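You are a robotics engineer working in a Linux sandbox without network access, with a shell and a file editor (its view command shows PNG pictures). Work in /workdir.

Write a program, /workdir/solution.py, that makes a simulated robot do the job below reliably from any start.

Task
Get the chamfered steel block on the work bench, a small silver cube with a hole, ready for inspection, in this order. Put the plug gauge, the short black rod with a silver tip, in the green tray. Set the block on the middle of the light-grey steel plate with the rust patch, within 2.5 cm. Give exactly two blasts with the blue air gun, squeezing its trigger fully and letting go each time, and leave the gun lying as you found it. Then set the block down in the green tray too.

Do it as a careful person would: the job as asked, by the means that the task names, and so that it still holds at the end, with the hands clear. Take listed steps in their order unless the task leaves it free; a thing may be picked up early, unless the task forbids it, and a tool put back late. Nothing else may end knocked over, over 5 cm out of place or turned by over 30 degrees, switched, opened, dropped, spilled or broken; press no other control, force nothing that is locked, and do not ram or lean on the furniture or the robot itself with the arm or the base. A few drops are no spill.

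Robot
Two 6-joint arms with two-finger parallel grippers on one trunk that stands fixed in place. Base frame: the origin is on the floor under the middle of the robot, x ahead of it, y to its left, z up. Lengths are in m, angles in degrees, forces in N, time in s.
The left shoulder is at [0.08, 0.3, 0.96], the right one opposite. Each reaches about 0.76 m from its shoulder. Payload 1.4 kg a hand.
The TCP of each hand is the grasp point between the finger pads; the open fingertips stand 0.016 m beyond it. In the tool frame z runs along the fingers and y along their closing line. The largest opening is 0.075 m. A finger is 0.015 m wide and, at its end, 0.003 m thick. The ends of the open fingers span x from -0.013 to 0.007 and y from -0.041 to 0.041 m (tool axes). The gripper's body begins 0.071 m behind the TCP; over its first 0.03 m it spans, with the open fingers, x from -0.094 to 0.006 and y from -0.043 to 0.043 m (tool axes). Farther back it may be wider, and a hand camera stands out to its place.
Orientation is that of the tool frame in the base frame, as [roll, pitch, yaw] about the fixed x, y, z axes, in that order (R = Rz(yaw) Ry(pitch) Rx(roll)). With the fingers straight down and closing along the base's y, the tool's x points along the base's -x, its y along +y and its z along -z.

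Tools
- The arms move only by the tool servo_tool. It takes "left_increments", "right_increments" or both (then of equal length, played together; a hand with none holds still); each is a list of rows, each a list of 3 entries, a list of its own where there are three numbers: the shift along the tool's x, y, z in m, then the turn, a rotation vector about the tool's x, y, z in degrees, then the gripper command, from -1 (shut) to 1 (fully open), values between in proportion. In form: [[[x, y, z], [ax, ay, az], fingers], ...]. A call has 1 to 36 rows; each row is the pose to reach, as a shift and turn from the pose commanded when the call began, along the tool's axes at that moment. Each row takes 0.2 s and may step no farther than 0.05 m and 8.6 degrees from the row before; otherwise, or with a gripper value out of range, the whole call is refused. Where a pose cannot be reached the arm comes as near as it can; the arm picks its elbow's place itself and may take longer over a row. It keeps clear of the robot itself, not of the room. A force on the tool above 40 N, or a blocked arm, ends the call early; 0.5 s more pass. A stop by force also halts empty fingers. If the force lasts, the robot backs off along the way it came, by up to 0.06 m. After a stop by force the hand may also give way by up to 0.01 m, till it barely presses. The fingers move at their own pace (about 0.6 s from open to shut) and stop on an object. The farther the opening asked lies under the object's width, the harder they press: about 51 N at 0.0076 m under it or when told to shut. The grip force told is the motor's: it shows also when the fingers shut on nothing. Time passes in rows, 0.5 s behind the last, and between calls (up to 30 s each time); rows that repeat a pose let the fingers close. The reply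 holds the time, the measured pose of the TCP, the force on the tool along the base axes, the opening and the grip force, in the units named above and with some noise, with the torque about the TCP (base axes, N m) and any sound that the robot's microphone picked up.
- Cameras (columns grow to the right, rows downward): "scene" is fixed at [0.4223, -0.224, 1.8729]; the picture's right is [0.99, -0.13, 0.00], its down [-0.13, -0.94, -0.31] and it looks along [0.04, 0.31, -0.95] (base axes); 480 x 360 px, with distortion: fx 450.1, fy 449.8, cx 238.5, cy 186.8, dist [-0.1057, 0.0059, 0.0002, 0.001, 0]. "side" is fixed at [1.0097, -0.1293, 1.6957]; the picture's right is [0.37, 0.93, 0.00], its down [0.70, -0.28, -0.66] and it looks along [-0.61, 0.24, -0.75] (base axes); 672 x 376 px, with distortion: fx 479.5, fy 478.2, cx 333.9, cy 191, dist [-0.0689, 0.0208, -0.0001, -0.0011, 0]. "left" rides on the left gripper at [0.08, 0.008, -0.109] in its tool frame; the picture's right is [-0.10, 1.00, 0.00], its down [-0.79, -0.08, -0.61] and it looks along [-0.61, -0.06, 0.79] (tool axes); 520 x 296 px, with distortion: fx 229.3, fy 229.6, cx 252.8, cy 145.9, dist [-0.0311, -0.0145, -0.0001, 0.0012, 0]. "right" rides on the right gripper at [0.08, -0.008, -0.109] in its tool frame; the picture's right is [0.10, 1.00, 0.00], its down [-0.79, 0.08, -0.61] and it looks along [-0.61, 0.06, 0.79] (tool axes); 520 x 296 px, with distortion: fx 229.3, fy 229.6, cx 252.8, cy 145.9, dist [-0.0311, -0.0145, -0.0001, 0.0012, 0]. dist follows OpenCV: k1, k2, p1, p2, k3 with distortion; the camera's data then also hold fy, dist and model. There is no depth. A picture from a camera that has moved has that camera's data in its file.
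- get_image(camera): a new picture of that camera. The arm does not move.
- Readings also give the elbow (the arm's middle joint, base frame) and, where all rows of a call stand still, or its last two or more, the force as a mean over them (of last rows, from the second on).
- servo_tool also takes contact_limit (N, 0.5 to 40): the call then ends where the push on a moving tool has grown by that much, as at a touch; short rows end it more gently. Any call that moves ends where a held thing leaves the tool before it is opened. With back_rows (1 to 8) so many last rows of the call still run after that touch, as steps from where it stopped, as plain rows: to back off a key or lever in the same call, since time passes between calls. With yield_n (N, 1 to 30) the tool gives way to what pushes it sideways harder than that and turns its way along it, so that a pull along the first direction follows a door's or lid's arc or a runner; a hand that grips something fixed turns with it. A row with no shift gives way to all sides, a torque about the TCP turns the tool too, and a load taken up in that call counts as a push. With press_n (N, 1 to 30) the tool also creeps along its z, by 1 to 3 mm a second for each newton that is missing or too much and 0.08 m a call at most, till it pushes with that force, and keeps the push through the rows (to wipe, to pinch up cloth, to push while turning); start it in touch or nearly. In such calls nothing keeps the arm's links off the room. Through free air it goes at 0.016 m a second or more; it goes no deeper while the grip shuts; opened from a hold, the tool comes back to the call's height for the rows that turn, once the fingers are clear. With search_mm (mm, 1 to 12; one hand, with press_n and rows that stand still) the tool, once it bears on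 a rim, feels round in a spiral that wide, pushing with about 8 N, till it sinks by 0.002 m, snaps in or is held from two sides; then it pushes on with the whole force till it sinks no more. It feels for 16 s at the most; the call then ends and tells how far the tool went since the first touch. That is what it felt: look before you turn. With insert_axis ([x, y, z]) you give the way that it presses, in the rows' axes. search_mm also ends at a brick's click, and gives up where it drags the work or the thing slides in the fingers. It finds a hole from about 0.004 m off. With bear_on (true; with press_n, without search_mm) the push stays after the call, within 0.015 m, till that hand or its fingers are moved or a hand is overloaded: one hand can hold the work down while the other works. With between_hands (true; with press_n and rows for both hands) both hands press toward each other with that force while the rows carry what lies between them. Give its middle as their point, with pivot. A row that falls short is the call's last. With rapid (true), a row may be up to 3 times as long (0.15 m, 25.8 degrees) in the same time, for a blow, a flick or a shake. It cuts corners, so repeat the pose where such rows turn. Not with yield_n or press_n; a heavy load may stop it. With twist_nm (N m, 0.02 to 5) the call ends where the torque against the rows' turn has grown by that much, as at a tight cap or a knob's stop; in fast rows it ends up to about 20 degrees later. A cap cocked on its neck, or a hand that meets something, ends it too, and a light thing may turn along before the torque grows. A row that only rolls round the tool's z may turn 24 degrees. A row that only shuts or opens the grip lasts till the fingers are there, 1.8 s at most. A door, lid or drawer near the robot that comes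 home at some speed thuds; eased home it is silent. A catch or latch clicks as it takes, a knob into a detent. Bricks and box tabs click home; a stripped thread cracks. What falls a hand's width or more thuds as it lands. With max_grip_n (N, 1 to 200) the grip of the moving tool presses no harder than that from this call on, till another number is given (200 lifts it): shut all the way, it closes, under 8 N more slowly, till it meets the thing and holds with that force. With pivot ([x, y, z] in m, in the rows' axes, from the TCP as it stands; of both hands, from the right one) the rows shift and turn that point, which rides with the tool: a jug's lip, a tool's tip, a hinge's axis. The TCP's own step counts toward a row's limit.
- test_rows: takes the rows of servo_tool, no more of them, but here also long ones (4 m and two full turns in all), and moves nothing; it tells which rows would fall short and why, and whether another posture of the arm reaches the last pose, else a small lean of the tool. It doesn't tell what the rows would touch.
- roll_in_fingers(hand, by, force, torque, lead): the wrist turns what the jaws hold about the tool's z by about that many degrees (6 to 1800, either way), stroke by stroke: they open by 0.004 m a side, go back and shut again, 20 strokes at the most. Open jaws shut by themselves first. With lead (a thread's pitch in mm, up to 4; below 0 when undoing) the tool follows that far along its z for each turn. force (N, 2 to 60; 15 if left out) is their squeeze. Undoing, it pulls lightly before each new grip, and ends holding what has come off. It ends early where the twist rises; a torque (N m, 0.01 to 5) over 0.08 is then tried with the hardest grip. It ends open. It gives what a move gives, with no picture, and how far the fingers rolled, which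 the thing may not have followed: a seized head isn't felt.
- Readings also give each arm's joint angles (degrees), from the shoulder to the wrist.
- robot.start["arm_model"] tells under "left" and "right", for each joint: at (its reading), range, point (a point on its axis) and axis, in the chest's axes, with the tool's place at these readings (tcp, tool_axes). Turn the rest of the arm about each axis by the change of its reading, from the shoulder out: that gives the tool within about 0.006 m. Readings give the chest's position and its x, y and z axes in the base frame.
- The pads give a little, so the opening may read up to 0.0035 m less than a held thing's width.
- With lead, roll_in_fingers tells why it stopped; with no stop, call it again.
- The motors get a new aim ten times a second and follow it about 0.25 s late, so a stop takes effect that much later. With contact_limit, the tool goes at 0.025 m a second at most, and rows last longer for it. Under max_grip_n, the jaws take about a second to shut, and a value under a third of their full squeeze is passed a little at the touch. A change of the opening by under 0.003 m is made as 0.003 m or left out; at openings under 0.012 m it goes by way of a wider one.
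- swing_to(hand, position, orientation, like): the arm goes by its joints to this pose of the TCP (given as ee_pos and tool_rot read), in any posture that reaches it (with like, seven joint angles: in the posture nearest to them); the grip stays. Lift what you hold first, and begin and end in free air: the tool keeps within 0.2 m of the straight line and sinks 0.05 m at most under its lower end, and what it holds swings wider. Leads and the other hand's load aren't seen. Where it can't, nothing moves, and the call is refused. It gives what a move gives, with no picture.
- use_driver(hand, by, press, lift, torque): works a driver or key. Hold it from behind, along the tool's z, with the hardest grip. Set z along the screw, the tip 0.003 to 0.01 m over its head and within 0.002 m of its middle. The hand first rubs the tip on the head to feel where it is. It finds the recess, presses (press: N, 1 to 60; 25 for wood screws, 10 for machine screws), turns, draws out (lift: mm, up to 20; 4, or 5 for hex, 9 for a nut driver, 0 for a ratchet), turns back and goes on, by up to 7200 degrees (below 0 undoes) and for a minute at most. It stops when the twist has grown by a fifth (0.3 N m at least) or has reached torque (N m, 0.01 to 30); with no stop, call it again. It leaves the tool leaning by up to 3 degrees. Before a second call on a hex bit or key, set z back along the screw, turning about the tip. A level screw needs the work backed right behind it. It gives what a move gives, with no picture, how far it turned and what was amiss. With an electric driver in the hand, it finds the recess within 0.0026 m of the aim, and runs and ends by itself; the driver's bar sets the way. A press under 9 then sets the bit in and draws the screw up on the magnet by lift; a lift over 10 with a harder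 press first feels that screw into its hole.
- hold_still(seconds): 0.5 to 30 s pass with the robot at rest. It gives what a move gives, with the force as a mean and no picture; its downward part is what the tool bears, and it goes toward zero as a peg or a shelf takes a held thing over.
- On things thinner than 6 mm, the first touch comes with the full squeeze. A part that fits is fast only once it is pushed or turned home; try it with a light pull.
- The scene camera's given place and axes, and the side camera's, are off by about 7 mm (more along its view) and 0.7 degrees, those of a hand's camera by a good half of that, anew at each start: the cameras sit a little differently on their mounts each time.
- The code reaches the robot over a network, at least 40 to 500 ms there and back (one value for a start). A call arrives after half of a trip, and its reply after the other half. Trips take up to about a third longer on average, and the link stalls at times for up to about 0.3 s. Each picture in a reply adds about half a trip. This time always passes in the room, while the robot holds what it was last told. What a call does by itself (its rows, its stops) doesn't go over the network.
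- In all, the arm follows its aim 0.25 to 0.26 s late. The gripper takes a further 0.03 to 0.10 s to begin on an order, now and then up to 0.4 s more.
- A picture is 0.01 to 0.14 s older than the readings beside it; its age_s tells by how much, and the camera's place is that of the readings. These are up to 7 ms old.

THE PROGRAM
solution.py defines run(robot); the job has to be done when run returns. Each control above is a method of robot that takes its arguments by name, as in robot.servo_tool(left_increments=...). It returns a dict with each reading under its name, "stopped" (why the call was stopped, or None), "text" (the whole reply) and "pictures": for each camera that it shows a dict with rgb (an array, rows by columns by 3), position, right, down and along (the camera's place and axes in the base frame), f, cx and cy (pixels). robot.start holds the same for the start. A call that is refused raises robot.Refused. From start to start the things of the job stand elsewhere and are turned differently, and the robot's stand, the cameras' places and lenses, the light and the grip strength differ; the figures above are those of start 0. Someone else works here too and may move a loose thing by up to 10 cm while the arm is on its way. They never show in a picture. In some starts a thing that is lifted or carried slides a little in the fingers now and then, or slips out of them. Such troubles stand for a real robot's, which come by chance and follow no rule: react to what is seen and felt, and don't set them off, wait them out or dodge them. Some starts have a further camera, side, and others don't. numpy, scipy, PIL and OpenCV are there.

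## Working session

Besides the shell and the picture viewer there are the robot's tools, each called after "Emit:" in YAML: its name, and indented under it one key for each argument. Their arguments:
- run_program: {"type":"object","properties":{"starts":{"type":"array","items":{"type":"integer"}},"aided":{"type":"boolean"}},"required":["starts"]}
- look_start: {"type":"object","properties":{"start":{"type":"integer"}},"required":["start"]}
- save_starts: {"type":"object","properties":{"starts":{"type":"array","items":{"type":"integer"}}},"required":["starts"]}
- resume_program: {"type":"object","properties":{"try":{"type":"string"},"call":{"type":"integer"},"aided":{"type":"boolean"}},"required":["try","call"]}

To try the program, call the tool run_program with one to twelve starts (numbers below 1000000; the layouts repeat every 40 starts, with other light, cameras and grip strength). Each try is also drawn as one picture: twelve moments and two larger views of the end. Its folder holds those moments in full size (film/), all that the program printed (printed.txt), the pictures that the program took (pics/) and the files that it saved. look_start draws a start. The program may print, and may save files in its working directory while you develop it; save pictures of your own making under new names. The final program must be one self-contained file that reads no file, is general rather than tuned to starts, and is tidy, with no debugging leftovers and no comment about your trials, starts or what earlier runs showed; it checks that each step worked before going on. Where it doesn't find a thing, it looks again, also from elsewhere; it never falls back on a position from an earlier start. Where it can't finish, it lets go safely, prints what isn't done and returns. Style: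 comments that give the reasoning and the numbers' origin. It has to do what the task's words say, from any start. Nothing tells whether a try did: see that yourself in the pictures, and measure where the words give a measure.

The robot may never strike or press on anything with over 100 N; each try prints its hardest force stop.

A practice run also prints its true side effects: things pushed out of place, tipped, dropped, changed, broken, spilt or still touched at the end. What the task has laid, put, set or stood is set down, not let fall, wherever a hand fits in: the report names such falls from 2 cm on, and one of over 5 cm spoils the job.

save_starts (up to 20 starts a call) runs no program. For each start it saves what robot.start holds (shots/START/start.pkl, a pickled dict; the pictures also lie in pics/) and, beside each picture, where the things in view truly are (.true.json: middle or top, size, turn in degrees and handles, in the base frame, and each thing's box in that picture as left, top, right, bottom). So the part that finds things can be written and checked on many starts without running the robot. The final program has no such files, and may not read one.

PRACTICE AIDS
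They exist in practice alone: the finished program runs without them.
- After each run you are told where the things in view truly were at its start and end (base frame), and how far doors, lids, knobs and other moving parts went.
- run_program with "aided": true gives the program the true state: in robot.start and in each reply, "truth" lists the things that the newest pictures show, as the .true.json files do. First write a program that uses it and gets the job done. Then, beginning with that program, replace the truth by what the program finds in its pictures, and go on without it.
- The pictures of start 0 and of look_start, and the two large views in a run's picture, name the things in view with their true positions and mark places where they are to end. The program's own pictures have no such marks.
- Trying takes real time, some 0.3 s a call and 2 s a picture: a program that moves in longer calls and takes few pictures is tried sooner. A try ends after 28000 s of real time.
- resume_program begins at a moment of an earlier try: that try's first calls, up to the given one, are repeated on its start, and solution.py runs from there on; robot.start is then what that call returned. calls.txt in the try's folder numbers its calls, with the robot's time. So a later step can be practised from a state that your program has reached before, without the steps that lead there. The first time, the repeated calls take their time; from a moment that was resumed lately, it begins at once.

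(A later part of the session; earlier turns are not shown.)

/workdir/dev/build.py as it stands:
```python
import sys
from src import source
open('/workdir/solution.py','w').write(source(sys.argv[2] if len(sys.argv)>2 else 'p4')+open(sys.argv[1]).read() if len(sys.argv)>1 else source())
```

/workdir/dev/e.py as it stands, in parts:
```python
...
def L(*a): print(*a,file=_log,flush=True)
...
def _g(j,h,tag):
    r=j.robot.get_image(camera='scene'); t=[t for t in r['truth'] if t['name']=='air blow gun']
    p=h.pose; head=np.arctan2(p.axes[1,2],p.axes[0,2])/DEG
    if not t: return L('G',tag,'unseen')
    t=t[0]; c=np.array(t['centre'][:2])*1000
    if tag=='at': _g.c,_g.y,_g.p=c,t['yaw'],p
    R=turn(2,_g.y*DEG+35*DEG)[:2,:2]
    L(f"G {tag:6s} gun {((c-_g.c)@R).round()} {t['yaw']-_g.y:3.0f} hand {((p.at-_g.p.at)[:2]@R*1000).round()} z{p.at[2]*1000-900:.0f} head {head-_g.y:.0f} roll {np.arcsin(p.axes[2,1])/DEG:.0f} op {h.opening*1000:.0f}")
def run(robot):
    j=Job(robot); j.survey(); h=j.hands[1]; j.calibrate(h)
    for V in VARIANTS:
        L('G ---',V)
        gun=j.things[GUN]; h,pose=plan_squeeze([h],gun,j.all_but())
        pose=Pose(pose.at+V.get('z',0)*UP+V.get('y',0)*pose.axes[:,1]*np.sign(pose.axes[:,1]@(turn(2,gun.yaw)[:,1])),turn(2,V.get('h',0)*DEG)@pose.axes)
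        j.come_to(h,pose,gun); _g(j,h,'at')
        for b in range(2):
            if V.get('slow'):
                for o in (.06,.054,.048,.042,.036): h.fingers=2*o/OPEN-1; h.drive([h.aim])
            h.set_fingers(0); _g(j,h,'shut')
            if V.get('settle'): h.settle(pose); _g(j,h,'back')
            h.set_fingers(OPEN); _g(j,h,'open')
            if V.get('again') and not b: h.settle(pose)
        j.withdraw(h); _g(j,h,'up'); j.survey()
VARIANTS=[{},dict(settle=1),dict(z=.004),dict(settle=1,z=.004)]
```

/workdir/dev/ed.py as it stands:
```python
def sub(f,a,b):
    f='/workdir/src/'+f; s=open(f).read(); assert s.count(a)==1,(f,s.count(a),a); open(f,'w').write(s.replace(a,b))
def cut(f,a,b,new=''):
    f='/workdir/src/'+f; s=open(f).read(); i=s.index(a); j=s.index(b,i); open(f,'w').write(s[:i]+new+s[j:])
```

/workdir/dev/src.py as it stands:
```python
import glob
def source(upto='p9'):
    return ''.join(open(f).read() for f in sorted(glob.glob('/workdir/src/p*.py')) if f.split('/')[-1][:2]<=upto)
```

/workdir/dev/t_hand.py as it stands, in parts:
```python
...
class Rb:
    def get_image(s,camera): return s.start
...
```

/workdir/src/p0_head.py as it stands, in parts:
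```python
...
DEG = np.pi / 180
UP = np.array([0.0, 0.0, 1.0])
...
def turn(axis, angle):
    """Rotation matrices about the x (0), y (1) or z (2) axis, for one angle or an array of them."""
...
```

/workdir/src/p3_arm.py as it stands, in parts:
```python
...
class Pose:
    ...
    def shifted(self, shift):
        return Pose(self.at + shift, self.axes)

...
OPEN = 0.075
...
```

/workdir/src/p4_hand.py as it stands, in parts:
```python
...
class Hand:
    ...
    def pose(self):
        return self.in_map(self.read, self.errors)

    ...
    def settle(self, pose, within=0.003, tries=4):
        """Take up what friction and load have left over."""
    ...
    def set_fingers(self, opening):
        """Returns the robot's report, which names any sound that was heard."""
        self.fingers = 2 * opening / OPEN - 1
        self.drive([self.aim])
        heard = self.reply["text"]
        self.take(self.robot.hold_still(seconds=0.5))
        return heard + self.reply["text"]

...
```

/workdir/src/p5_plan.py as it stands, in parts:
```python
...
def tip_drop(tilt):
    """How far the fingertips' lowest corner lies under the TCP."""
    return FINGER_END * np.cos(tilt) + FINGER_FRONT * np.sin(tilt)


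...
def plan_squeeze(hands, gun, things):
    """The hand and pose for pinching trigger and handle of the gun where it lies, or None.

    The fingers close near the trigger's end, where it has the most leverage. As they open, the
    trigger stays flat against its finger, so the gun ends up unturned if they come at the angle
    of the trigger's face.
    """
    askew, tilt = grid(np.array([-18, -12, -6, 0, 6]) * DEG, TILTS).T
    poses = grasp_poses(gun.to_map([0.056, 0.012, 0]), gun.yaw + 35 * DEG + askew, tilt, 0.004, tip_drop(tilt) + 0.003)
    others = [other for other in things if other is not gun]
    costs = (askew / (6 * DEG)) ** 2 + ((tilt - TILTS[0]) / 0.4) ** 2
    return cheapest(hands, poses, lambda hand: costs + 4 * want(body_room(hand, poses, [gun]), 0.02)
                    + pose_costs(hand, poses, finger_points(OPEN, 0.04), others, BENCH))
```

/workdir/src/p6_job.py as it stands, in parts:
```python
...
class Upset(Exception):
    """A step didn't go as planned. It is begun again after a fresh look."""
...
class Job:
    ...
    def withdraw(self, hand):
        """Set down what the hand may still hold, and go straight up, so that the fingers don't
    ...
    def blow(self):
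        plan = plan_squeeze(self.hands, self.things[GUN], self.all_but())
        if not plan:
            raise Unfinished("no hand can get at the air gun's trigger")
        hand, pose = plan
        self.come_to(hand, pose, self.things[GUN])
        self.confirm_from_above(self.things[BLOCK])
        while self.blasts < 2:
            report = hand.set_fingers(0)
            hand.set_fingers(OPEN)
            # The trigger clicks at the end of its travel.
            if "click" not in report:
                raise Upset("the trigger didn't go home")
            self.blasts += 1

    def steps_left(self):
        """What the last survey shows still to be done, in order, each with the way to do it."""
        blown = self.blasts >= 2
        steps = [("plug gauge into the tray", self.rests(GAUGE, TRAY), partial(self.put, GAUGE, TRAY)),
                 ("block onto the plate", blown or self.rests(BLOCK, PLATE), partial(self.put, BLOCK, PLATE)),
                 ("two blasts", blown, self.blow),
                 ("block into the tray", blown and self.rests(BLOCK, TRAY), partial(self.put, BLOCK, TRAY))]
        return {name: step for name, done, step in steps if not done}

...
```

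```bash
cd /workdir/dev; python3 - <<'E'
from ed import *
sub('p5_plan.py',"tilt, 0.004, tip_drop(tilt) + 0.003)\n    others","tilt, 0.004, tip_drop(tilt) + 0.005)\n    others")
cut('p6_job.py','''            report = hand.set_fingers(0)''','''    def steps_left(''','''            clicks = hand.set_fingers(0).count("click")  # the trigger clicks at the end of its travel
            self.blasts += clicks
            if clicks:
                # The squeeze pulls the soft arm aside. Unless that is undone while the gun is
                # held, each blast leaves the gun about 7 mm and 4 degrees off its place.
                hand.settle(pose)
            hand.set_fingers(OPEN)
            if not clicks:
                raise Upset("the trigger didn't go home")

''')
s=open('gun.py').read()
s=s.replace("for b in range(2):","for b in range(V.get('n',2)):").replace("pose.at+V.get('z',0)*UP","pose.at+V.get('x',0)*turn(2,gun.yaw+.5)[:,0]+V.get('z',0)*UP")
s=s.replace("h.set_fingers(0); _g(j,h,'shut')","h.set_fingers(0); L('G op',h.opening)").replace("h.settle(pose); _g(j,h,'back')","h.settle(pose)").replace("h.set_fingers(OPEN); _g(j,h,'open')","h.set_fingers(OPEN)")
open('gun.py','w').write(s)
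E
(cat log.py gun.py; echo "VARIANTS=[dict(settle=1,slow=s,**v) for v in (dict(h=16),dict(h=-14,x=.006),dict(y=-.008),dict(y=.005,x=-.008),dict(x=.008,z=.003)) for s in (0,1)]") > e.py; python3 build.py e.py p9
```

```text
(no output)
```

Emit:
run_program:
  starts: [5,8]
  aided: true

```text
start 5: the program ran to its end; ended at 408 s after 338 calls; force stops 0; side effects: bench gun was pushed out of place; picture: runs/020_start5/film.png
truly, at the start (base frame, m): plug gauge middle [0.56, -0.05, 0.925], turned 180.0 degrees; green tray middle [0.61, 0.125, 0.914], turned -180.0 degrees; chamfered steel block middle [0.676, -0.159, 0.918], turned 173.0 degrees; steel plate middle [0.56, -0.05, 0.908], turned -90.0 degrees; blue air gun trigger middle [0.586, -0.23, 0.91], turned to -0.0 degrees (shut 0.0, open 14.0); green tray top [0.61, 0.125, 0.902], turned 179.0 degrees; steel slug middle [0.521, 0.43, 0.908], turned 180.0 degrees; steel slug middle [0.54, 0.411, 0.908], turned 180.0 degrees; scrap tin middle [0.54, 0.43, 0.93], turned -180.0 degrees; steel slug middle [0.54, 0.449, 0.908], turned -180.0 degrees; steel slug middle [0.559, 0.43, 0.908], turned 180.0 degrees; air blow gun middle [0.553, -0.245, 0.911], turned -4.0 degrees; wire brush middle [0.63, 0.61, 0.92], turned -100.0 degrees; vice jaw middle [0.788, 0.31, 0.943], slid to 0.0 (shut -0.03, open 0.052)
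truly, at the end (base frame, m): plug gauge middle [0.56, -0.05, 0.925], turned 180.0 degrees; green tray middle [0.61, 0.125, 0.914], turned -180.0 degrees; chamfered steel block middle [0.676, -0.159, 0.918], turned 173.0 degrees; steel plate middle [0.56, -0.05, 0.908], turned -90.0 degrees; blue air gun trigger middle [0.544, -0.333, 0.911], turned to -0.0 degrees (shut 0.0, open 14.0); green tray top [0.61, 0.125, 0.902], turned 179.0 degrees; steel slug middle [0.521, 0.43, 0.908], turned 180.0 degrees; air blow gun middle [0.51, -0.319, 0.911], turned -49.0 degrees; scrap tin middle [0.54, 0.43, 0.93], turned -180.0 degrees; steel slug middle [0.54, 0.411, 0.908], turned 180.0 degrees; steel slug middle [0.54, 0.449, 0.908], turned -180.0 degrees; steel slug middle [0.559, 0.43, 0.908], turned 180.0 degrees; wire brush middle [0.63, 0.61, 0.92], turned -100.0 degrees
truly, parts that move: blue air gun trigger turns from 0 (shut) to 14 (open) degrees: -0 at the start, -0 to 14 on the way, -0 at the end; vice jaw slides from -30 (shut) to 52 (open) mm: 0 at the start, 0 to 0 on the way, 0 at the end

start 8: the program crashed; ended at 284 s after 222 calls; force stops 0; side effects: bench gun was pushed out of place; picture: runs/020_start8/film.png
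truly, at the start (base frame, m): plug gauge middle [0.56, 0.0, 0.925], turned 180.0 degrees; green tray middle [0.596, 0.174, 0.914], turned -177.0 degrees; chamfered steel block middle [0.71, -0.092, 0.918], turned 15.0 degrees; steel plate middle [0.56, 0.0, 0.908], turned -90.0 degrees; blue air gun trigger middle [0.586, -0.18, 0.91], turned to -0.0 degrees (shut 0.0, open 14.0); green tray top [0.596, 0.174, 0.902], turned -178.0 degrees; air blow gun middle [0.553, -0.195, 0.911], turned -4.0 degrees; steel slug middle [0.521, 0.48, 0.908], turned 180.0 degrees; steel slug middle [0.54, 0.461, 0.908], turned 180.0 degrees; scrap tin middle [0.54, 0.48, 0.93], turned -180.0 degrees; steel slug middle [0.54, 0.499, 0.908], turned -180.0 degrees; steel slug middle [0.559, 0.48, 0.908], turned 180.0 degrees
truly, at the end (base frame, m): plug gauge middle [0.562, 0.009, 0.924], turned 129.0 degrees; green tray middle [0.596, 0.174, 0.914], turned -177.0 degrees; chamfered steel block middle [0.71, -0.092, 0.918], turned 15.0 degrees; steel plate middle [0.56, 0.0, 0.908], turned -90.0 degrees; blue air gun trigger middle [0.651, -0.309, 0.91], turned to -0.0 degrees (shut 0.0, open 14.0); green tray top [0.596, 0.174, 0.902], turned -178.0 degrees; air blow gun middle [0.618, -0.294, 0.911], turned -52.0 degrees; steel slug middle [0.521, 0.48, 0.908], turned 180.0 degrees; scrap tin middle [0.54, 0.48, 0.93], turned -180.0 degrees; steel slug middle [0.54, 0.461, 0.908], turned 180.0 degrees; steel slug middle [0.54, 0.499, 0.908], turned -180.0 degrees; steel slug middle [0.559, 0.48, 0.908], turned 180.0 degrees; wire brush middle [0.63, 0.66, 0.92], turned -100.0 degrees
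truly, parts that move: blue air gun trigger turns from 0 (shut) to 14 (open) degrees: -0 at the start, -0 to 14 on the way, -0 at the end
Traceback (most recent call last):
  File "solution.py", line 1481, in run
    j.come_to(h,pose,gun); _g(j,h,'at')
    ~~~~~~~~~^^^^^^^^^^^^
  File "solution.py", line 1232, in come_to
    self.confirm(hand, thing)
    ~~~~~~~~~~~~^^^^^^^^^^^^^
  File "solution.py", line 1213, in confirm
    self.confirm_from_above(thing)
    ~~~~~~~~~~~~~~~~~~~~~~~^^^^^^^
  File "solution.py", line 1461, in _cfa
    try: _rf(j,t)
         ~~~^^^^^
  File "solution.py", line 1202, in confirm_from_above
    raise Upset(f"the {thing.kind.name} isn't where it was")
<run_path>.Upset: the air gun isn't where it was
```

```bash
cd /workdir/runs; for d in 020*; do echo $d; grep -h "^G \|SOUND\|!!" $d/log.txt | grep -v "^G at" | sed 's/SOUND heard://; s/^G //; s/ hand .*//; s/.settle.: 1, //' | tr '\n' ' ' | sed 's/--- /\n/g' | tr -s ' '; echo; done
```

```text
020_start5

{'slow': 0, 'h': 16} click, click op 0.0342 click op 0.0324 up gun [-15. -17.] -24 
{'slow': 1, 'h': 16} click op 0.0356 click op 0.0348 up gun [-25. -28.] 23 
{'slow': 0, 'h': -14, 'x': 0.006} click op 0.0362 click op 0.0368 up gun [4. 9.] -5 
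{'slow': 1, 'h': -14, 'x': 0.006} click op 0.0352 click op 0.037 up gun [4. 5.] -3 
{'slow': 0, 'y': -0.008} click op 0.0348 click op 0.0364 up gun [-10. -13.] 7 
{'slow': 1, 'y': -0.008} click click op 0.0358 click click op 0.036 up gun [ -9. -12.] 4 
{'slow': 0, 'y': 0.005, 'x': -0.008} click op 0.0376 click op 0.0378 up gun [-14. 4.] 5 
{'slow': 1, 'y': 0.005, 'x': -0.008} click click op 0.039 click click op 0.0384 up gun [-11. 10.] 1 
{'slow': 0, 'x': 0.008, 'z': 0.003} click op 0.034 click op 0.0346 up gun [-10. -6.] 5 
{'slow': 1, 'x': 0.008, 'z': 0.003} click op 0.0338 click op 0.0348 up gun [-6. 2.] -9 
020_start8

{'slow': 0, 'h': 16} click op 0.0344 click op 0.0349 up gun [ -8. -26.] -37 
{'slow': 1, 'h': 16} click click click op 0.0368 click click op 0.0391 up gun [ 1. -6.] 7 
{'slow': 0, 'h': -14, 'x': 0.006} click op 0.037 click op 0.0434 up gun [30. -0.] -9 
{'slow': 1, 'h': -14, 'x': 0.006} click op 0.0379 click op 0.0405 up gun [18. 1.] -6 
{'slow': 0, 'y': -0.008} click op 0.0372 click op 0.0398 up gun [ 2. -15.] 8 
{'slow': 1, 'y': -0.008} click click op 0.0361 click op 0.0402 up gun [ 7. -16.] 7 
{'slow': 0, 'y': 0.005, 'x': -0.008} 
```

```bash
cd /workdir/dev; python3 - <<'E'
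from ed import *
sub('p5_plan.py',"np.array([-18, -12, -6, 0, 6]) * DEG","np.array([-18, -12, -6, 0]) * DEG")
sub('p5_plan.py','''    of the trigger's face.
''','''    of the trigger's face, 35 degrees. At a larger angle they would spin the gun round.
''')
cut('p6_job.py','''            clicks = hand.set_fingers(0)''','''    def steps_left(''','''            # The trigger clicks at the end of its travel. Handle and trigger together then
            # measure about 37 mm here, against 53 mm at rest and 24 mm for the handle alone.
            squeezed = "click" in hand.set_fingers(0) or 0.031 < hand.opening < 0.041
            if squeezed:
                self.blasts += 1
                # The squeeze pulls the soft arm aside. Unless that is undone while the gun is
                # held, each blast leaves the gun about 7 mm and 4 degrees off its place.
                hand.settle(pose)
            hand.set_fingers(OPEN)
            if not squeezed:
                raise Upset("the trigger didn't go home")

''')
E
python3 build.py log.py p9
```

```text
(no output)
```

Emit:
run_program:
  starts: [14,10,25,30,36,37]

```text
start 14: the program ran to its end; ended at 271 s after 163 calls; force stops 0; side effects: none; picture: runs/021_start14/film.png
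truly, at the start (base frame, m): plug gauge middle [0.56, 0.0, 0.925], turned 180.0 degrees; green tray middle [0.558, 0.217, 0.914], turned -84.0 degrees; chamfered steel block middle [0.705, -0.117, 0.918], turned 29.0 degrees; steel plate middle [0.56, 0.0, 0.908], turned -90.0 degrees; blue air gun trigger middle [0.586, -0.18, 0.91], turned to -0.0 degrees (shut 0.0, open 14.0); green tray top [0.558, 0.217, 0.902], turned -85.0 degrees; air blow gun middle [0.553, -0.195, 0.911], turned -4.0 degrees; steel slug middle [0.54, 0.461, 0.908], turned 180.0 degrees; scrap tin middle [0.54, 0.48, 0.93], turned -180.0 degrees; steel slug middle [0.54, 0.499, 0.908], turned -180.0 degrees; steel slug middle [0.559, 0.48, 0.908], turned 180.0 degrees
truly, at the end (base frame, m): plug gauge middle [0.558, 0.268, 0.912], turned 179.0 degrees; green tray middle [0.558, 0.217, 0.914], turned -84.0 degrees; chamfered steel block middle [0.556, 0.158, 0.922], turned 76.0 degrees; steel plate middle [0.56, 0.0, 0.908], turned -90.0 degrees; blue air gun trigger middle [0.584, -0.178, 0.91], turned to -0.0 degrees (shut 0.0, open 14.0); green tray top [0.558, 0.217, 0.902], turned -85.0 degrees; scrap tin middle [0.54, 0.48, 0.93], turned -180.0 degrees; steel slug middle [0.54, 0.461, 0.908], turned 180.0 degrees; steel slug middle [0.54, 0.499, 0.908], turned -180.0 degrees; steel slug middle [0.559, 0.48, 0.908], turned 180.0 degrees; air blow gun middle [0.549, -0.188, 0.911], turned -13.0 degrees; wire brush middle [0.63, 0.66, 0.92], turned -100.0 degrees; vice jaw middle [0.788, 0.36, 0.943], slid to 0.0 (shut -0.03, open 0.052)
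truly, parts that move: blue air gun trigger turns from 0 (shut) to 14 (open) degrees: -0 at the start, -0 to 14 on the way, -0 at the end; vice jaw slides from -30 (shut) to 52 (open) mm: 0 at the start, 0 to 0 on the way, 0 at the end; vice crank turns from 0 (shut) to 360 (open) degrees: 0 at the start, 0 to 0 on the way, 0 at the end
Looking again: the plug gauge isn't where it was
Done: the plug gauge and the block are in the tray, and two blasts were given.

start 10: the program ran to its end; ended at 314 s after 234 calls; force stops 0; side effects: none; picture: runs/021_start10/film.png
truly, at the start (base frame, m): plug gauge middle [0.61, 0.0, 0.925], turned 180.0 degrees; green tray middle [0.64, 0.204, 0.914], turned -11.0 degrees; chamfered steel block middle [0.807, -0.112, 0.918], turned -129.0 degrees; steel plate middle [0.61, 0.0, 0.908], turned -90.0 degrees; blue air gun trigger middle [0.636, -0.18, 0.91], turned to -0.0 degrees (shut 0.0, open 14.0); green tray top [0.64, 0.204, 0.902], turned -12.0 degrees; scrap tin middle [0.59, 0.48, 0.93], turned -180.0 degrees; air blow gun middle [0.603, -0.195, 0.911], turned -4.0 degrees; wire brush middle [0.68, 0.66, 0.92], turned -100.0 degrees
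truly, at the end (base frame, m): plug gauge middle [0.593, 0.264, 0.912], turned 177.0 degrees; green tray middle [0.64, 0.204, 0.914], turned -11.0 degrees; chamfered steel block middle [0.62, 0.171, 0.922], turned -102.0 degrees; steel plate middle [0.61, 0.0, 0.908], turned -90.0 degrees; blue air gun trigger middle [0.637, -0.184, 0.91], turned to -0.0 degrees (shut 0.0, open 14.0); green tray top [0.64, 0.204, 0.902], turned -12.0 degrees; scrap tin middle [0.59, 0.48, 0.93], turned -180.0 degrees; air blow gun middle [0.601, -0.19, 0.911], turned -19.0 degrees; wire brush middle [0.68, 0.66, 0.92], turned -100.0 degrees
truly, parts that move: blue air gun trigger turns from 0 (shut) to 14 (open) degrees: -0 at the start, -0 to 14 on the way, -0 at the end; vice jaw slides from -30 (shut) to 52 (open) mm: 0 at the start, 0 to 0 on the way, 0 at the end; vice crank turns from 0 (shut) to 360 (open) degrees: 0 at the start, 0 to 0 on the way, 0 at the end
Looking again: the block isn't where it was
Done: the plug gauge and the block are in the tray, and two blasts were given.

start 25: the program ran to its end; ended at 277 s after 164 calls; force stops 0; side effects: none; picture: runs/021_start25/film.png
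truly, at the start (base frame, m): plug gauge middle [0.56, 0.0, 0.925], turned 180.0 degrees; green tray middle [0.595, 0.187, 0.914], turned 179.0 degrees; chamfered steel block middle [0.691, 0.015, 0.918], turned 159.0 degrees; steel plate middle [0.56, 0.0, 0.908], turned -90.0 degrees; blue air gun trigger middle [0.586, -0.18, 0.91], turned to -0.0 degrees (shut 0.0, open 14.0); green tray top [0.595, 0.187, 0.902], turned 178.0 degrees; air blow gun middle [0.553, -0.195, 0.911], turned -4.0 degrees; steel slug middle [0.521, 0.48, 0.908], turned 180.0 degrees; scrap tin middle [0.54, 0.48, 0.93], turned -180.0 degrees; steel slug middle [0.54, 0.499, 0.908], turned -180.0 degrees; steel slug middle [0.559, 0.48, 0.908], turned 180.0 degrees
truly, at the end (base frame, m): plug gauge middle [0.643, 0.227, 0.912], turned 171.0 degrees; green tray middle [0.595, 0.201, 0.914], turned 176.0 degrees; chamfered steel block middle [0.568, 0.173, 0.922], turned 165.0 degrees; steel plate middle [0.56, 0.0, 0.908], turned -90.0 degrees; blue air gun trigger middle [0.584, -0.182, 0.91], turned to -0.0 degrees (shut 0.0, open 14.0); green tray top [0.595, 0.201, 0.902], turned 175.0 degrees; steel slug middle [0.521, 0.48, 0.908], turned 180.0 degrees; scrap tin middle [0.54, 0.48, 0.93], turned -180.0 degrees; steel slug middle [0.54, 0.499, 0.908], turned -180.0 degrees; steel slug middle [0.559, 0.48, 0.908], turned 180.0 degrees; air blow gun middle [0.548, -0.189, 0.911], turned -18.0 degrees; wire brush middle [0.63, 0.66, 0.92], turned -100.0 degrees
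truly, parts that move: blue air gun trigger turns from 0 (shut) to 14 (open) degrees: -0 at the start, -0 to 14 on the way, -0 at the end; vice jaw slides from -30 (shut) to 52 (open) mm: 0 at the start, 0 to 0 on the way, 0 at the end; vice crank turns from 0 (shut) to 360 (open) degrees: 0 at the start, 0 to 0 on the way, 0 at the end
Done: the plug gauge and the block are in the tray, and two blasts were given.

start 30: the program ran to its end; ended at 279 s after 205 calls; force stops 0; side effects: none; picture: runs/021_start30/film.png
truly, at the start (base frame, m): plug gauge middle [0.56, 0.0, 0.925], turned 180.0 degrees; green tray middle [0.61, 0.175, 0.914], turned -180.0 degrees; chamfered steel block middle [0.766, -0.102, 0.918], turned -145.0 degrees; steel plate middle [0.56, 0.0, 0.908], turned -90.0 degrees; blue air gun trigger middle [0.586, -0.18, 0.91], turned to -0.0 degrees (shut 0.0, open 14.0); green tray top [0.61, 0.175, 0.902], turned 179.0 degrees; air blow gun middle [0.553, -0.195, 0.911], turned -4.0 degrees; scrap tin middle [0.54, 0.48, 0.93], turned -180.0 degrees; vice jaw middle [0.788, 0.36, 0.943], slid to 0.0 (shut -0.03, open 0.052); wire brush middle [0.63, 0.66, 0.92], turned -100.0 degrees
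truly, at the end (base frame, m): plug gauge middle [0.669, 0.132, 0.912], turned 155.0 degrees; green tray middle [0.61, 0.175, 0.914], turned -180.0 degrees; chamfered steel block middle [0.567, 0.139, 0.922], turned -106.0 degrees; steel plate middle [0.56, 0.0, 0.908], turned -90.0 degrees; blue air gun trigger middle [0.586, -0.176, 0.91], turned to -0.0 degrees (shut 0.0, open 14.0); green tray top [0.61, 0.175, 0.902], turned 179.0 degrees; scrap tin middle [0.54, 0.48, 0.93], turned -180.0 degrees; air blow gun middle [0.551, -0.185, 0.911], turned -14.0 degrees; wire brush middle [0.63, 0.66, 0.92], turned -100.0 degrees
truly, parts that move: blue air gun trigger turns from 0 (shut) to 14 (open) degrees: -0 at the start, -0 to 14 on the way, -0 at the end; vice jaw slides from -30 (shut) to 52 (open) mm: 0 at the start, 0 to 0 on the way, 0 at the end; vice crank turns from 0 (shut) to 360 (open) degrees: 0 at the start, 0 to 0 on the way, 0 at the end
Looking again: the plug gauge isn't where it was
Done: the plug gauge and the block are in the tray, and two blasts were given.

start 36: the program ran to its end; ended at 245 s after 177 calls; force stops 0; side effects: none; picture: runs/021_start36/film.png
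truly, at the start (base frame, m): plug gauge middle [0.51, 0.05, 0.925], turned 180.0 degrees; green tray middle [0.583, 0.233, 0.914], turned -179.0 degrees; chamfered steel block middle [0.715, -0.068, 0.918], turned 160.0 degrees; steel plate middle [0.51, 0.05, 0.908], turned -90.0 degrees; blue air gun trigger middle [0.536, -0.13, 0.91], turned to -0.0 degrees (shut 0.0, open 14.0); green tray top [0.583, 0.233, 0.902], turned 180.0 degrees; air blow gun middle [0.503, -0.145, 0.911], turned -4.0 degrees; steel slug middle [0.471, 0.53, 0.908], turned 180.0 degrees; scrap tin middle [0.49, 0.53, 0.93], turned -180.0 degrees; steel slug middle [0.509, 0.53, 0.908], turned 180.0 degrees; steel slug middle [0.49, 0.549, 0.908], turned -180.0 degrees
truly, at the end (base frame, m): plug gauge middle [0.629, 0.195, 0.912], turned 179.0 degrees; green tray middle [0.583, 0.233, 0.914], turned -179.0 degrees; chamfered steel block middle [0.524, 0.198, 0.922], turned -102.0 degrees; steel plate middle [0.51, 0.05, 0.908], turned -90.0 degrees; blue air gun trigger middle [0.535, -0.141, 0.91], turned to -0.0 degrees (shut 0.0, open 14.0); green tray top [0.583, 0.233, 0.902], turned 180.0 degrees; steel slug middle [0.471, 0.53, 0.908], turned 180.0 degrees; scrap tin middle [0.49, 0.53, 0.93], turned -180.0 degrees; steel slug middle [0.49, 0.549, 0.908], turned -180.0 degrees; steel slug middle [0.509, 0.53, 0.908], turned 180.0 degrees; air blow gun middle [0.499, -0.147, 0.911], turned -18.0 degrees; wire brush middle [0.58, 0.71, 0.92], turned -100.0 degrees; vice jaw middle [0.738, 0.41, 0.943], slid to 0.0 (shut -0.03, open 0.052)
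truly, parts that move: blue air gun trigger turns from 0 (shut) to 14 (open) degrees: -0 at the start, -0 to 14 on the way, -0 at the end; vice jaw slides from -30 (shut) to 52 (open) mm: 0 at the start, 0 to 0 on the way, 0 at the end; vice crank turns from 0 (shut) to 360 (open) degrees: 0 at the start, 0 to 0 on the way, 0 at the end
Looking again: the block isn't where it was
Done: the plug gauge and the block are in the tray, and two blasts were given.

start 37: the program ran to its end; ended at 289 s after 178 calls; force stops 0; side effects: none; picture: runs/021_start37/film.png
truly, at the start (base frame, m): plug gauge middle [0.56, 0.1, 0.925], turned 180.0 degrees; green tray middle [0.606, 0.279, 0.914], turned -7.0 degrees; chamfered steel block middle [0.718, 0.108, 0.918], turned -173.0 degrees; steel plate middle [0.56, 0.1, 0.908], turned -90.0 degrees; blue air gun trigger middle [0.586, -0.08, 0.91], turned to -0.0 degrees (shut 0.0, open 14.0); green tray top [0.606, 0.279, 0.902], turned -8.0 degrees; air blow gun middle [0.553, -0.095, 0.911], turned -4.0 degrees; steel slug middle [0.521, 0.58, 0.908], turned 180.0 degrees; scrap tin middle [0.54, 0.58, 0.93], turned -180.0 degrees; steel slug middle [0.559, 0.58, 0.908], turned 180.0 degrees; steel slug middle [0.54, 0.599, 0.908], turned -180.0 degrees
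truly, at the end (base frame, m): plug gauge middle [0.643, 0.329, 0.912], turned -176.0 degrees; green tray middle [0.606, 0.279, 0.914], turned -7.0 degrees; chamfered steel block middle [0.573, 0.25, 0.922], turned 177.0 degrees; steel plate middle [0.56, 0.1, 0.908], turned -90.0 degrees; blue air gun trigger middle [0.591, -0.086, 0.91], turned to -0.0 degrees (shut 0.0, open 14.0); green tray top [0.606, 0.279, 0.902], turned -8.0 degrees; steel slug middle [0.521, 0.58, 0.908], turned 180.0 degrees; scrap tin middle [0.54, 0.58, 0.93], turned -180.0 degrees; steel slug middle [0.54, 0.599, 0.908], turned -180.0 degrees; steel slug middle [0.559, 0.58, 0.908], turned 180.0 degrees; air blow gun middle [0.555, -0.091, 0.911], turned -21.0 degrees
truly, parts that move: blue air gun trigger turns from 0 (shut) to 14 (open) degrees: -0 at the start, -0 to 14 on the way, -0 at the end; vice jaw slides from -30 (shut) to 52 (open) mm: 0 at the start, 0 to 0 on the way, 0 at the end; vice crank turns from 0 (shut) to 360 (open) degrees: 0 at the start, 0 to 0 on the way, 0 at the end
Looking again: the block isn't where it was
Done: the plug gauge and the block are in the tray, and two blasts were given.
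```

```bash
cd /workdir/dev; python3 rep.py 21 | cut -c1-800
```

```text
021_start37 [p>t l c1.3 t35] 0.85 0.78 op15.1 F0.77/1 dz-0.4 [b>p l c9.6 t55] [DRAG left tilt 62 xz [-0.28 -0.91 -0.3 ] way [-48.  13.  -0.]] 0.83 0.84 dz-1.8 [b>p l c2.7 t48] 0.76 0.47 ab0.06/30 !! put the block isn't where it was [b>p l c2.9 t48] 0.63 0.62 op42.0 F0.72/1 dz-0.4 [GUN right tilt 35 head 35] 0.70 0.66 ab1.00/0 <click> op37.2 <click> op37.7 [b>t l c0.8 t30] 0.81 0.79 op41.9 F0.63/1 dz-1.0 gunyaw ['354'] ['337']
021_start14 [p>t l c1.5 t40] 0.79 0.10 ab0.28/11 !! put the plug gauge isn't where it was F0.74/32 [p>t l c1.5 t35] 0.64 0.65 op16.7 F0.85/1 dz-2.7 [b>p r c4.0 t55] 0.54 0.47 ab0.81/0 op42.2 Fnone dz1.9 [GUN right tilt 35 head 35] 0.69 0.65 ab1.00/0 <click> op37.6 <click> op38.0 [b>t l c1.0 t40] 0.78 0.64 op41.8 F0.85/1 dz1.4 gunyaw ['354'] ['345']
021_start25 [p>t l c1.4 t40] 0.74 0.77 op15.0 F0.89/1 dz-1.4 [NONE] [DRAG left tilt 66 xz [-0.39 -0.87 -0.31] way [-21.  28.  -0.]] 0.75 0.79 dz-0.7 [b>p l c5.6 t58] LOOKFAIL 0.47 ab1.00/0 LOOKFAIL 0.30 ab1.00/0 op41.8 F0.86/1 dz-0.4 [GUN right tilt 35 head 35] 0.67 0.63 ab1.01/0 <click> op37.1 <click> op36.7 [b>t l c1.1 t40] 0.78 0.75 op41.8 F0.87/14 dz-1.2 gunyaw ['355'] ['341']
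021_start10 [p>t l c3.0 t48] 0.58 0.66 op14.8 F0.73/1 dz-1.3 [NONE] [DRAG right tilt 80 xz [-0.16  0.93 -0.34] way [-50.   1.  -0.]] 0.58 0.51 ab0.97/0 dz-1.7 [NONE] [DRAG right tilt 70 xz [ 0.26 -0.91 -0.32] way [-50.  -0.  -0.]] 0.70 0.71 dz-3.6 [NONE] [DRAG right tilt 60 xz [-0.42  0.86 -0.3 ] way [-48.  12.  -0.]] 0.65 0.66 dz-5.0 [b>p r c3.6 t48] 0.66 0.52 ab1.01/0 op41.8 F0.85/0 dz-0.9 [GUN right tilt 40 head 35] 0.63 ab1.02/2 0.59 ab1.00/1 <click> op38.0 <click> op39.1 [b>t l c1.7 t48] 0.52 ab0.28/3 !! put the block isn't where it was [b>t l c1.7 t48] 0.48 ab0.34/2 LOOKFAIL 0.39 ab0.09/31 op41.8 F0.73/1 dz-0.8 gunyaw ['355'] ['339']
021_start36 [p>t l c1.0 t35] 0.54 0.57 op15.1 F0.64/0 dz-1.6 [NONE] [DRAG right tilt 64 xz [ 0.31 -0.9  -0.31] way [-50.  -4.  -0.]] 0.70 0.71 dz-2.4 [b>p r c3.8 t55] 0.50 ab1.06/1 0.45 ab0.23/3 !! put the block isn't where it was [b>p r c3.7 t55] 0.50 ab0.89/0 0.49 ab0.23/2 op42.0 F0.90/1 dz0.9 [GUN right tilt 30 head 35] 0.73 0.69 ab0.97/0 <click> op36.7 <click> op36.4 [b>t l c0.8 t30] 0.86 0.80 op41.7 F0.76/1 dz-1.8 gunyaw ['355'] ['340']
021_start30 [p>t l c1.2 t40] 0.14 ab0.23/10 !! put the plug gauge isn't where it was [p>t l c1.8 t44] 0.67 0.65 op16.8 F0.73/1 dz-1.5 [NONE] [DRAG right tilt 74 xz [ 0.29 -0.9  -0.33] way [-50.  -1.  -0.]] 0.66 0.64 dz-1.3 [NONE] [DRAG right tilt 64 xz [ 0.26 -0.92 -0.31] way [-50.  -1.  -0.]] 0.72 0.68 dz-4.0 [b>p r c2.7 t52] 0.53 0.50 ab0.98/1 op42.2 F0.90/1 dz-0.6 [GUN right tilt 35 head 35] 0.69 0.65 ab1.00/0 <click> op38.3 <click> op38.9 [b>t l c0.9 t40] 0.69 0.54 op41.9 F0.74/2 dz-1.1 gunyaw ['353'] ['343']
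```

```bash
cd /workdir/dev; python3 - <<'E'
s=open('gun.py').read()
s=s.replace("h.set_fingers(0); L('G op',h.opening)","h.set_fingers(0); _g(j,h,'shut')").replace("if V.get('settle'): h.settle(pose)","if V.get('settle'): h.settle(pose); _g(j,h,'back')").replace("            h.set_fingers(OPEN)\n","            for o in V.get('op',[OPEN]): h.set_fingers(o); _g(j,h,'open')\n")
s=s.replace("    p=h.pose; head","    if PICS: j.robot.get_image(camera=h.side)\n    p=h.pose; head")
open('gun.py','w').write(s)
E
(cat log.py gun.py; echo "PICS=1; VARIANTS=[dict(settle=1),dict(settle=1,op=[.05,.06,OPEN],n=1)]") > e.py; python3 build.py e.py p9
```

```text
(no output)
```

Emit:
run_program:
  starts: [37,36]
  aided: true

```text
start 37: the program ran to its end; ended at 122 s after 90 calls; force stops 0; side effects: none; picture: runs/022_start37/film.png
truly, at the start (base frame, m): plug gauge middle [0.56, 0.1, 0.925], turned 180.0 degrees; green tray middle [0.606, 0.279, 0.914], turned -7.0 degrees; chamfered steel block middle [0.718, 0.108, 0.918], turned -173.0 degrees; steel plate middle [0.56, 0.1, 0.908], turned -90.0 degrees; blue air gun trigger middle [0.586, -0.08, 0.91], turned to -0.0 degrees (shut 0.0, open 14.0); green tray top [0.606, 0.279, 0.902], turned -8.0 degrees; air blow gun middle [0.553, -0.095, 0.911], turned -4.0 degrees; steel slug middle [0.521, 0.58, 0.908], turned 180.0 degrees; scrap tin middle [0.54, 0.58, 0.93], turned -180.0 degrees; steel slug middle [0.559, 0.58, 0.908], turned 180.0 degrees; steel slug middle [0.54, 0.599, 0.908], turned -180.0 degrees
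truly, at the end (base frame, m): plug gauge middle [0.56, 0.1, 0.925], turned 180.0 degrees; green tray middle [0.606, 0.279, 0.914], turned -7.0 degrees; chamfered steel block middle [0.718, 0.108, 0.918], turned -173.0 degrees; steel plate middle [0.56, 0.1, 0.908], turned -90.0 degrees; blue air gun trigger middle [0.574, -0.086, 0.91], turned to -0.0 degrees (shut 0.0, open 14.0); green tray top [0.606, 0.279, 0.902], turned -8.0 degrees; steel slug middle [0.521, 0.58, 0.908], turned 180.0 degrees; scrap tin middle [0.54, 0.58, 0.93], turned -180.0 degrees; steel slug middle [0.54, 0.599, 0.908], turned -180.0 degrees; steel slug middle [0.559, 0.58, 0.908], turned 180.0 degrees; air blow gun middle [0.539, -0.095, 0.911], turned -14.0 degrees; wire brush middle [0.63, 0.76, 0.92], turned -100.0 degrees
truly, parts that move: blue air gun trigger turns from 0 (shut) to 14 (open) degrees: -0 at the start, -0 to 14 on the way, -0 at the end

start 36: the program ran to its end; ended at 94 s after 90 calls; force stops 0; side effects: none; picture: runs/022_start36/film.png
truly, at the start (base frame, m): plug gauge middle [0.51, 0.05, 0.925], turned 180.0 degrees; green tray middle [0.583, 0.233, 0.914], turned -179.0 degrees; chamfered steel block middle [0.715, -0.068, 0.918], turned 160.0 degrees; steel plate middle [0.51, 0.05, 0.908], turned -90.0 degrees; blue air gun trigger middle [0.536, -0.13, 0.91], turned to -0.0 degrees (shut 0.0, open 14.0); green tray top [0.583, 0.233, 0.902], turned 180.0 degrees; air blow gun middle [0.503, -0.145, 0.911], turned -4.0 degrees; steel slug middle [0.471, 0.53, 0.908], turned 180.0 degrees; scrap tin middle [0.49, 0.53, 0.93], turned -180.0 degrees; steel slug middle [0.509, 0.53, 0.908], turned 180.0 degrees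; steel slug middle [0.49, 0.549, 0.908], turned -180.0 degrees
truly, at the end (base frame, m): plug gauge middle [0.51, 0.05, 0.925], turned 180.0 degrees; green tray middle [0.583, 0.233, 0.914], turned -179.0 degrees; chamfered steel block middle [0.715, -0.068, 0.918], turned 160.0 degrees; steel plate middle [0.51, 0.05, 0.908], turned -90.0 degrees; blue air gun trigger middle [0.514, -0.127, 0.91], turned to -0.0 degrees (shut 0.0, open 14.0); green tray top [0.583, 0.233, 0.902], turned 180.0 degrees; steel slug middle [0.471, 0.53, 0.908], turned 180.0 degrees; scrap tin middle [0.49, 0.53, 0.93], turned -180.0 degrees; steel slug middle [0.49, 0.549, 0.908], turned -180.0 degrees; steel slug middle [0.509, 0.53, 0.908], turned 180.0 degrees; air blow gun middle [0.479, -0.136, 0.911], turned -13.0 degrees; wire brush middle [0.58, 0.71, 0.92], turned -100.0 degrees; vice jaw middle [0.738, 0.41, 0.943], slid to 0.0 (shut -0.03, open 0.052)
truly, parts that move: blue air gun trigger turns from 0 (shut) to 14 (open) degrees: -0 at the start, -0 to 14 on the way, -0 at the end; vice jaw slides from -30 (shut) to 52 (open) mm: 0 at the start, 0 to 0 on the way, 0 at the end
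```

```bash
cd /workdir/runs; for d in 022*; do echo $d; grep -h "^G \|click, click" $d/log.txt; done; ls 022_start37/pics/*.png | sed 's/.*\///' | tr '\n' ' '
```

```text
022_start36
G --- {'settle': 1}
G at     gun [0. 0.]   0 hand [0. 0.] z20 head 34 roll 0 op 75
G shut   gun [-4. -1.]   8 hand [ 3. -6.] z21 head 32 roll -1 op 38
G back   gun [-8.  2.]   9 hand [-1. -2.] z21 head 34 roll 0 op 38
G open   gun [-6.  4.]  -1 hand [-8.  5.] z19 head 38 roll 2 op 75
G shut   gun [-14.   6.]  11 hand [-6.  3.] z20 head 37 roll 1 op 38
G back   gun [-10.   5.]  11 hand [-2.  2.] z21 head 36 roll 0 op 38
G open   gun [-4.  3.]  -2 hand [-1.  3.] z21 head 36 roll 1 op 75
G up     gun [-1.  6.] -13 hand [-5.  6.] z67 head 37 roll 1 op 75
G --- {'settle': 1, 'op': [0.05, 0.06, 0.075], 'n': 1}
G at     gun [0. 0.]   0 hand [0. 0.] z23 head 33 roll 0 op 75
G shut   gun [-3. -3.]   8 hand [ 4. -7.] z24 head 31 roll -1 op 36
G back   gun [-5.  1.]   8 hand [ 1. -1.] z24 head 33 roll -0 op 36
G open   gun [-16.   6.]   7 hand [-9.  8.] z21 head 36 roll 1 op 48
G open   gun [-18.  10.]   4 hand [-18.  13.] z18 head 37 roll 1 op 60
G open   gun [-18.  10.]   4 hand [-18.  17.] z18 head 39 roll 2 op 75
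G up     gun [-18.  10.]   4 hand [-18.  18.] z65 head 39 roll 2 op 74
022_start37
G --- {'settle': 1}
G at     gun [0. 0.]   0 hand [0. 0.] z21 head 33 roll -0 op 75
G shut   gun [-5. -4.]   8 hand [ 3. -6.] z23 head 31 roll -1 op 37
G back   gun [-9. -1.]   9 hand [-1. -1.] z24 head 33 roll -0 op 37
G open   gun [-7.  2.]   1 hand [-6.  9.] z20 head 36 roll 1 op 75
G shut   gun [-16.   7.]  10 hand [-6.  7.] z20 head 35 roll 1 op 36
G back   gun [-11.   2.]  10 hand [-2.  1.] z20 head 34 roll 0 op 36
G open   gun [-8. -1.]   0 hand [-2.  3.] z20 head 34 roll 1 op 75
G up     gun [-4.  3.] -15 hand [-8.  5.] z63 head 34 roll 1 op 75
G --- {'settle': 1, 'op': [0.05, 0.06, 0.075], 'n': 1}
G at     gun [0. 0.]   0 hand [0. 0.] z23 head 33 roll -0 op 75
G shut   gun [-2. -9.]   8 hand [  6. -10.] z26 head 31 roll -1 op 37
G back   gun [-5. -2.]   8 hand [ 3. -1.] z25 head 33 roll -0 op 36
G open   gun [-10.   2.]   8 hand [-3.  7.] z21 head 35 roll 1 op 49
G open   gun [-9.  2.]   5 hand [-4.  9.] z19 head 36 roll 1 op 60
G open   gun [-9.  2.]   5 hand [-4. 15.] z20 head 37 roll 2 op 75
G up     gun [-9.  2.]   5 hand [-8. 16.] z64 head 38 roll 2 op 75
000_left.png 000_right.png 000_scene.png 000_side.png 004_scene.png 008_right.png 015_right.png 018_right.png 023_scene.png 024_right.png 027_scene.png 028_right.png 033_scene.png 034_right.png 037_scene.png 038_right.png 041_scene.png 042_right.png 045_scene.png 046_right.png 049_scene.png 050_right.png 052_scene.png 053_right.png 055_scene.png 060_right.png 064_right.png 069_scene.png 070_right.png 073_scene.png 074_right.png 079_scene.png 080_right.png 083_scene.png 084_right.png 087_scene.png 088_right.png 091_scene.png 092_right.png 095_scene.png 096_right.png 098_scene.png 
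```

```bash
cd /workdir/runs/022_start37/pics; python3 - <<'E'
import cv2,numpy as np
I=[cv2.resize(cv2.imread(f'{n}_right.png')[20:220,110:410],None,fx=1.3,fy=1.3,interpolation=cv2.INTER_CUBIC) for n in ('024','046','050','053','084','092')]
cv2.imwrite('/workdir/dev/o.png',np.vstack([np.hstack(I[:3]),np.hstack(I[3:])]))
E
```

```text
(no output)
```

View /workdir/dev/o.png

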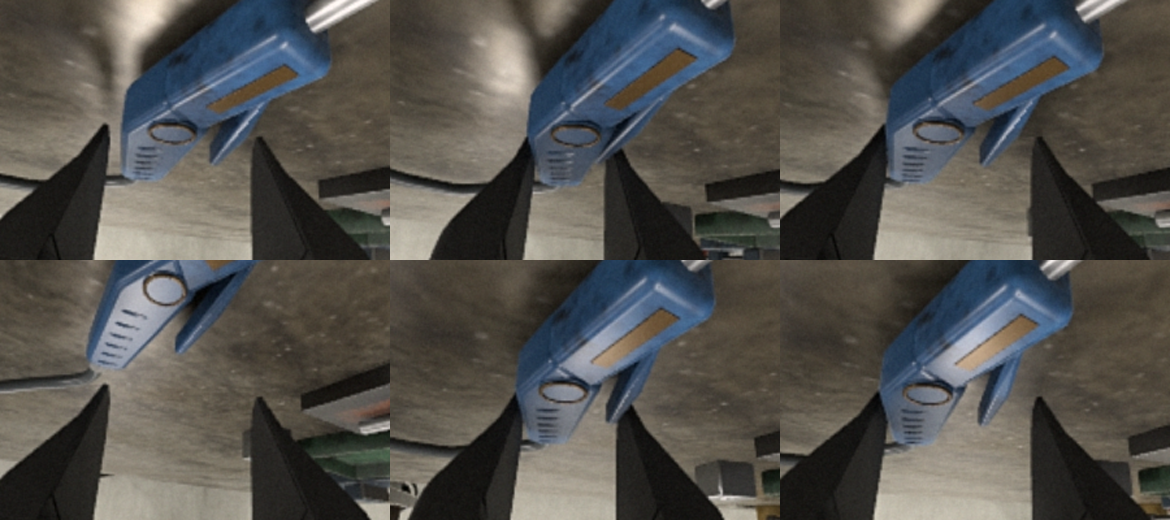

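```bash
cd /workdir/dev; python3 - <<'E'
s=open('gun.py').read()
s=s.replace("h.settle(pose); _g(j,h,'back')","h.settle(pose.shifted(-V['mid']*pose.axes[:,1])); _g(j,h,'back')")
s=s.replace("        j.withdraw(h);","        h.settle(pose.shifted(-V['clear']*pose.axes[:,1])); _g(j,h,'clear')\n        j.withdraw(h);")
open('gun.py','w').write(s)
E
(cat log.py gun.py; echo "PICS=0; VARIANTS=[dict(settle=1,mid=.004,clear=.012)]*3") > e.py; python3 build.py e.py p9
```

```text
(no output)
```

Emit:
run_program:
  starts: [37,36,4]
  aided: true

```text
start 37: the program ran to its end; ended at 168 s after 121 calls; force stops 0; side effects: none; picture: runs/023_start37/film.png
truly, at the start (base frame, m): plug gauge middle [0.56, 0.1, 0.925], turned 180.0 degrees; green tray middle [0.606, 0.279, 0.914], turned -7.0 degrees; chamfered steel block middle [0.718, 0.108, 0.918], turned -173.0 degrees; steel plate middle [0.56, 0.1, 0.908], turned -90.0 degrees; blue air gun trigger middle [0.586, -0.08, 0.91], turned to -0.0 degrees (shut 0.0, open 14.0); green tray top [0.606, 0.279, 0.902], turned -8.0 degrees; air blow gun middle [0.553, -0.095, 0.911], turned -4.0 degrees; steel slug middle [0.521, 0.58, 0.908], turned 180.0 degrees; scrap tin middle [0.54, 0.58, 0.93], turned -180.0 degrees; steel slug middle [0.559, 0.58, 0.908], turned 180.0 degrees; steel slug middle [0.54, 0.599, 0.908], turned -180.0 degrees
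truly, at the end (base frame, m): plug gauge middle [0.56, 0.1, 0.925], turned 180.0 degrees; green tray middle [0.606, 0.279, 0.914], turned -7.0 degrees; chamfered steel block middle [0.718, 0.108, 0.918], turned -173.0 degrees; steel plate middle [0.56, 0.1, 0.908], turned -90.0 degrees; blue air gun trigger middle [0.591, -0.106, 0.91], turned to -0.0 degrees (shut 0.0, open 14.0); green tray top [0.606, 0.279, 0.902], turned -8.0 degrees; steel slug middle [0.521, 0.58, 0.908], turned 180.0 degrees; scrap tin middle [0.54, 0.58, 0.93], turned -180.0 degrees; steel slug middle [0.54, 0.599, 0.908], turned -180.0 degrees; steel slug middle [0.559, 0.58, 0.908], turned 180.0 degrees; air blow gun middle [0.557, -0.119, 0.911], turned -7.0 degrees; wire brush middle [0.63, 0.76, 0.92], turned -100.0 degrees
truly, parts that move: blue air gun trigger turns from 0 (shut) to 14 (open) degrees: -0 at the start, -0 to 14 on the way, -0 at the end

start 36: the program ran to its end; ended at 135 s after 123 calls; force stops 0; side effects: none; picture: runs/023_start36/film.png
truly, at the start (base frame, m): plug gauge middle [0.51, 0.05, 0.925], turned 180.0 degrees; green tray middle [0.583, 0.233, 0.914], turned -179.0 degrees; chamfered steel block middle [0.715, -0.068, 0.918], turned 160.0 degrees; steel plate middle [0.51, 0.05, 0.908], turned -90.0 degrees; blue air gun trigger middle [0.536, -0.13, 0.91], turned to -0.0 degrees (shut 0.0, open 14.0); green tray top [0.583, 0.233, 0.902], turned 180.0 degrees; air blow gun middle [0.503, -0.145, 0.911], turned -4.0 degrees; steel slug middle [0.471, 0.53, 0.908], turned 180.0 degrees; scrap tin middle [0.49, 0.53, 0.93], turned -180.0 degrees; steel slug middle [0.509, 0.53, 0.908], turned 180.0 degrees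; steel slug middle [0.49, 0.549, 0.908], turned -180.0 degrees
truly, at the end (base frame, m): plug gauge middle [0.51, 0.05, 0.925], turned 180.0 degrees; green tray middle [0.583, 0.233, 0.914], turned -179.0 degrees; chamfered steel block middle [0.715, -0.068, 0.918], turned 160.0 degrees; steel plate middle [0.51, 0.05, 0.908], turned -90.0 degrees; blue air gun trigger middle [0.557, -0.15, 0.91], turned to -0.0 degrees (shut 0.0, open 14.0); green tray top [0.583, 0.233, 0.902], turned 180.0 degrees; steel slug middle [0.471, 0.53, 0.908], turned 180.0 degrees; scrap tin middle [0.49, 0.53, 0.93], turned -180.0 degrees; steel slug middle [0.49, 0.549, 0.908], turned -180.0 degrees; steel slug middle [0.509, 0.53, 0.908], turned 180.0 degrees; air blow gun middle [0.522, -0.159, 0.911], turned -14.0 degrees; wire brush middle [0.58, 0.71, 0.92], turned -100.0 degrees; vice jaw middle [0.738, 0.41, 0.943], slid to 0.0 (shut -0.03, open 0.052)
truly, parts that move: blue air gun trigger turns from 0 (shut) to 14 (open) degrees: -0 at the start, -0 to 14 on the way, -0 at the end; vice jaw slides from -30 (shut) to 52 (open) mm: 0 at the start, 0 to 0 on the way, 0 at the end

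start 4: the program ran to its end; ended at 149 s after 123 calls; force stops 0; side effects: none; picture: runs/023_start4/film.png
truly, at the start (base frame, m): plug gauge middle [0.608, 0.099, 0.925], turned 135.0 degrees; green tray middle [0.793, 0.163, 0.914], turned 134.0 degrees; chamfered steel block middle [0.654, -0.132, 0.918], turned 149.0 degrees; steel plate middle [0.608, 0.099, 0.908], turned -135.0 degrees; blue air gun trigger middle [0.499, -0.046, 0.91], turned to -0.0 degrees (shut 0.0, open 14.0); green tray top [0.793, 0.163, 0.902], turned 133.0 degrees; air blow gun middle [0.465, -0.033, 0.911], turned -49.0 degrees
truly, at the end (base frame, m): plug gauge middle [0.608, 0.099, 0.925], turned 135.0 degrees; green tray middle [0.793, 0.163, 0.914], turned 134.0 degrees; chamfered steel block middle [0.654, -0.132, 0.918], turned 149.0 degrees; steel plate middle [0.608, 0.099, 0.908], turned -135.0 degrees; blue air gun trigger middle [0.494, -0.073, 0.91], turned to -0.0 degrees (shut 0.0, open 14.0); green tray top [0.793, 0.163, 0.902], turned 133.0 degrees; air blow gun middle [0.463, -0.055, 0.911], turned -59.0 degrees
truly, parts that move: blue air gun trigger turns from 0 (shut) to 14 (open) degrees: -0 at the start, -0 to 14 on the way, -0 at the end
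```

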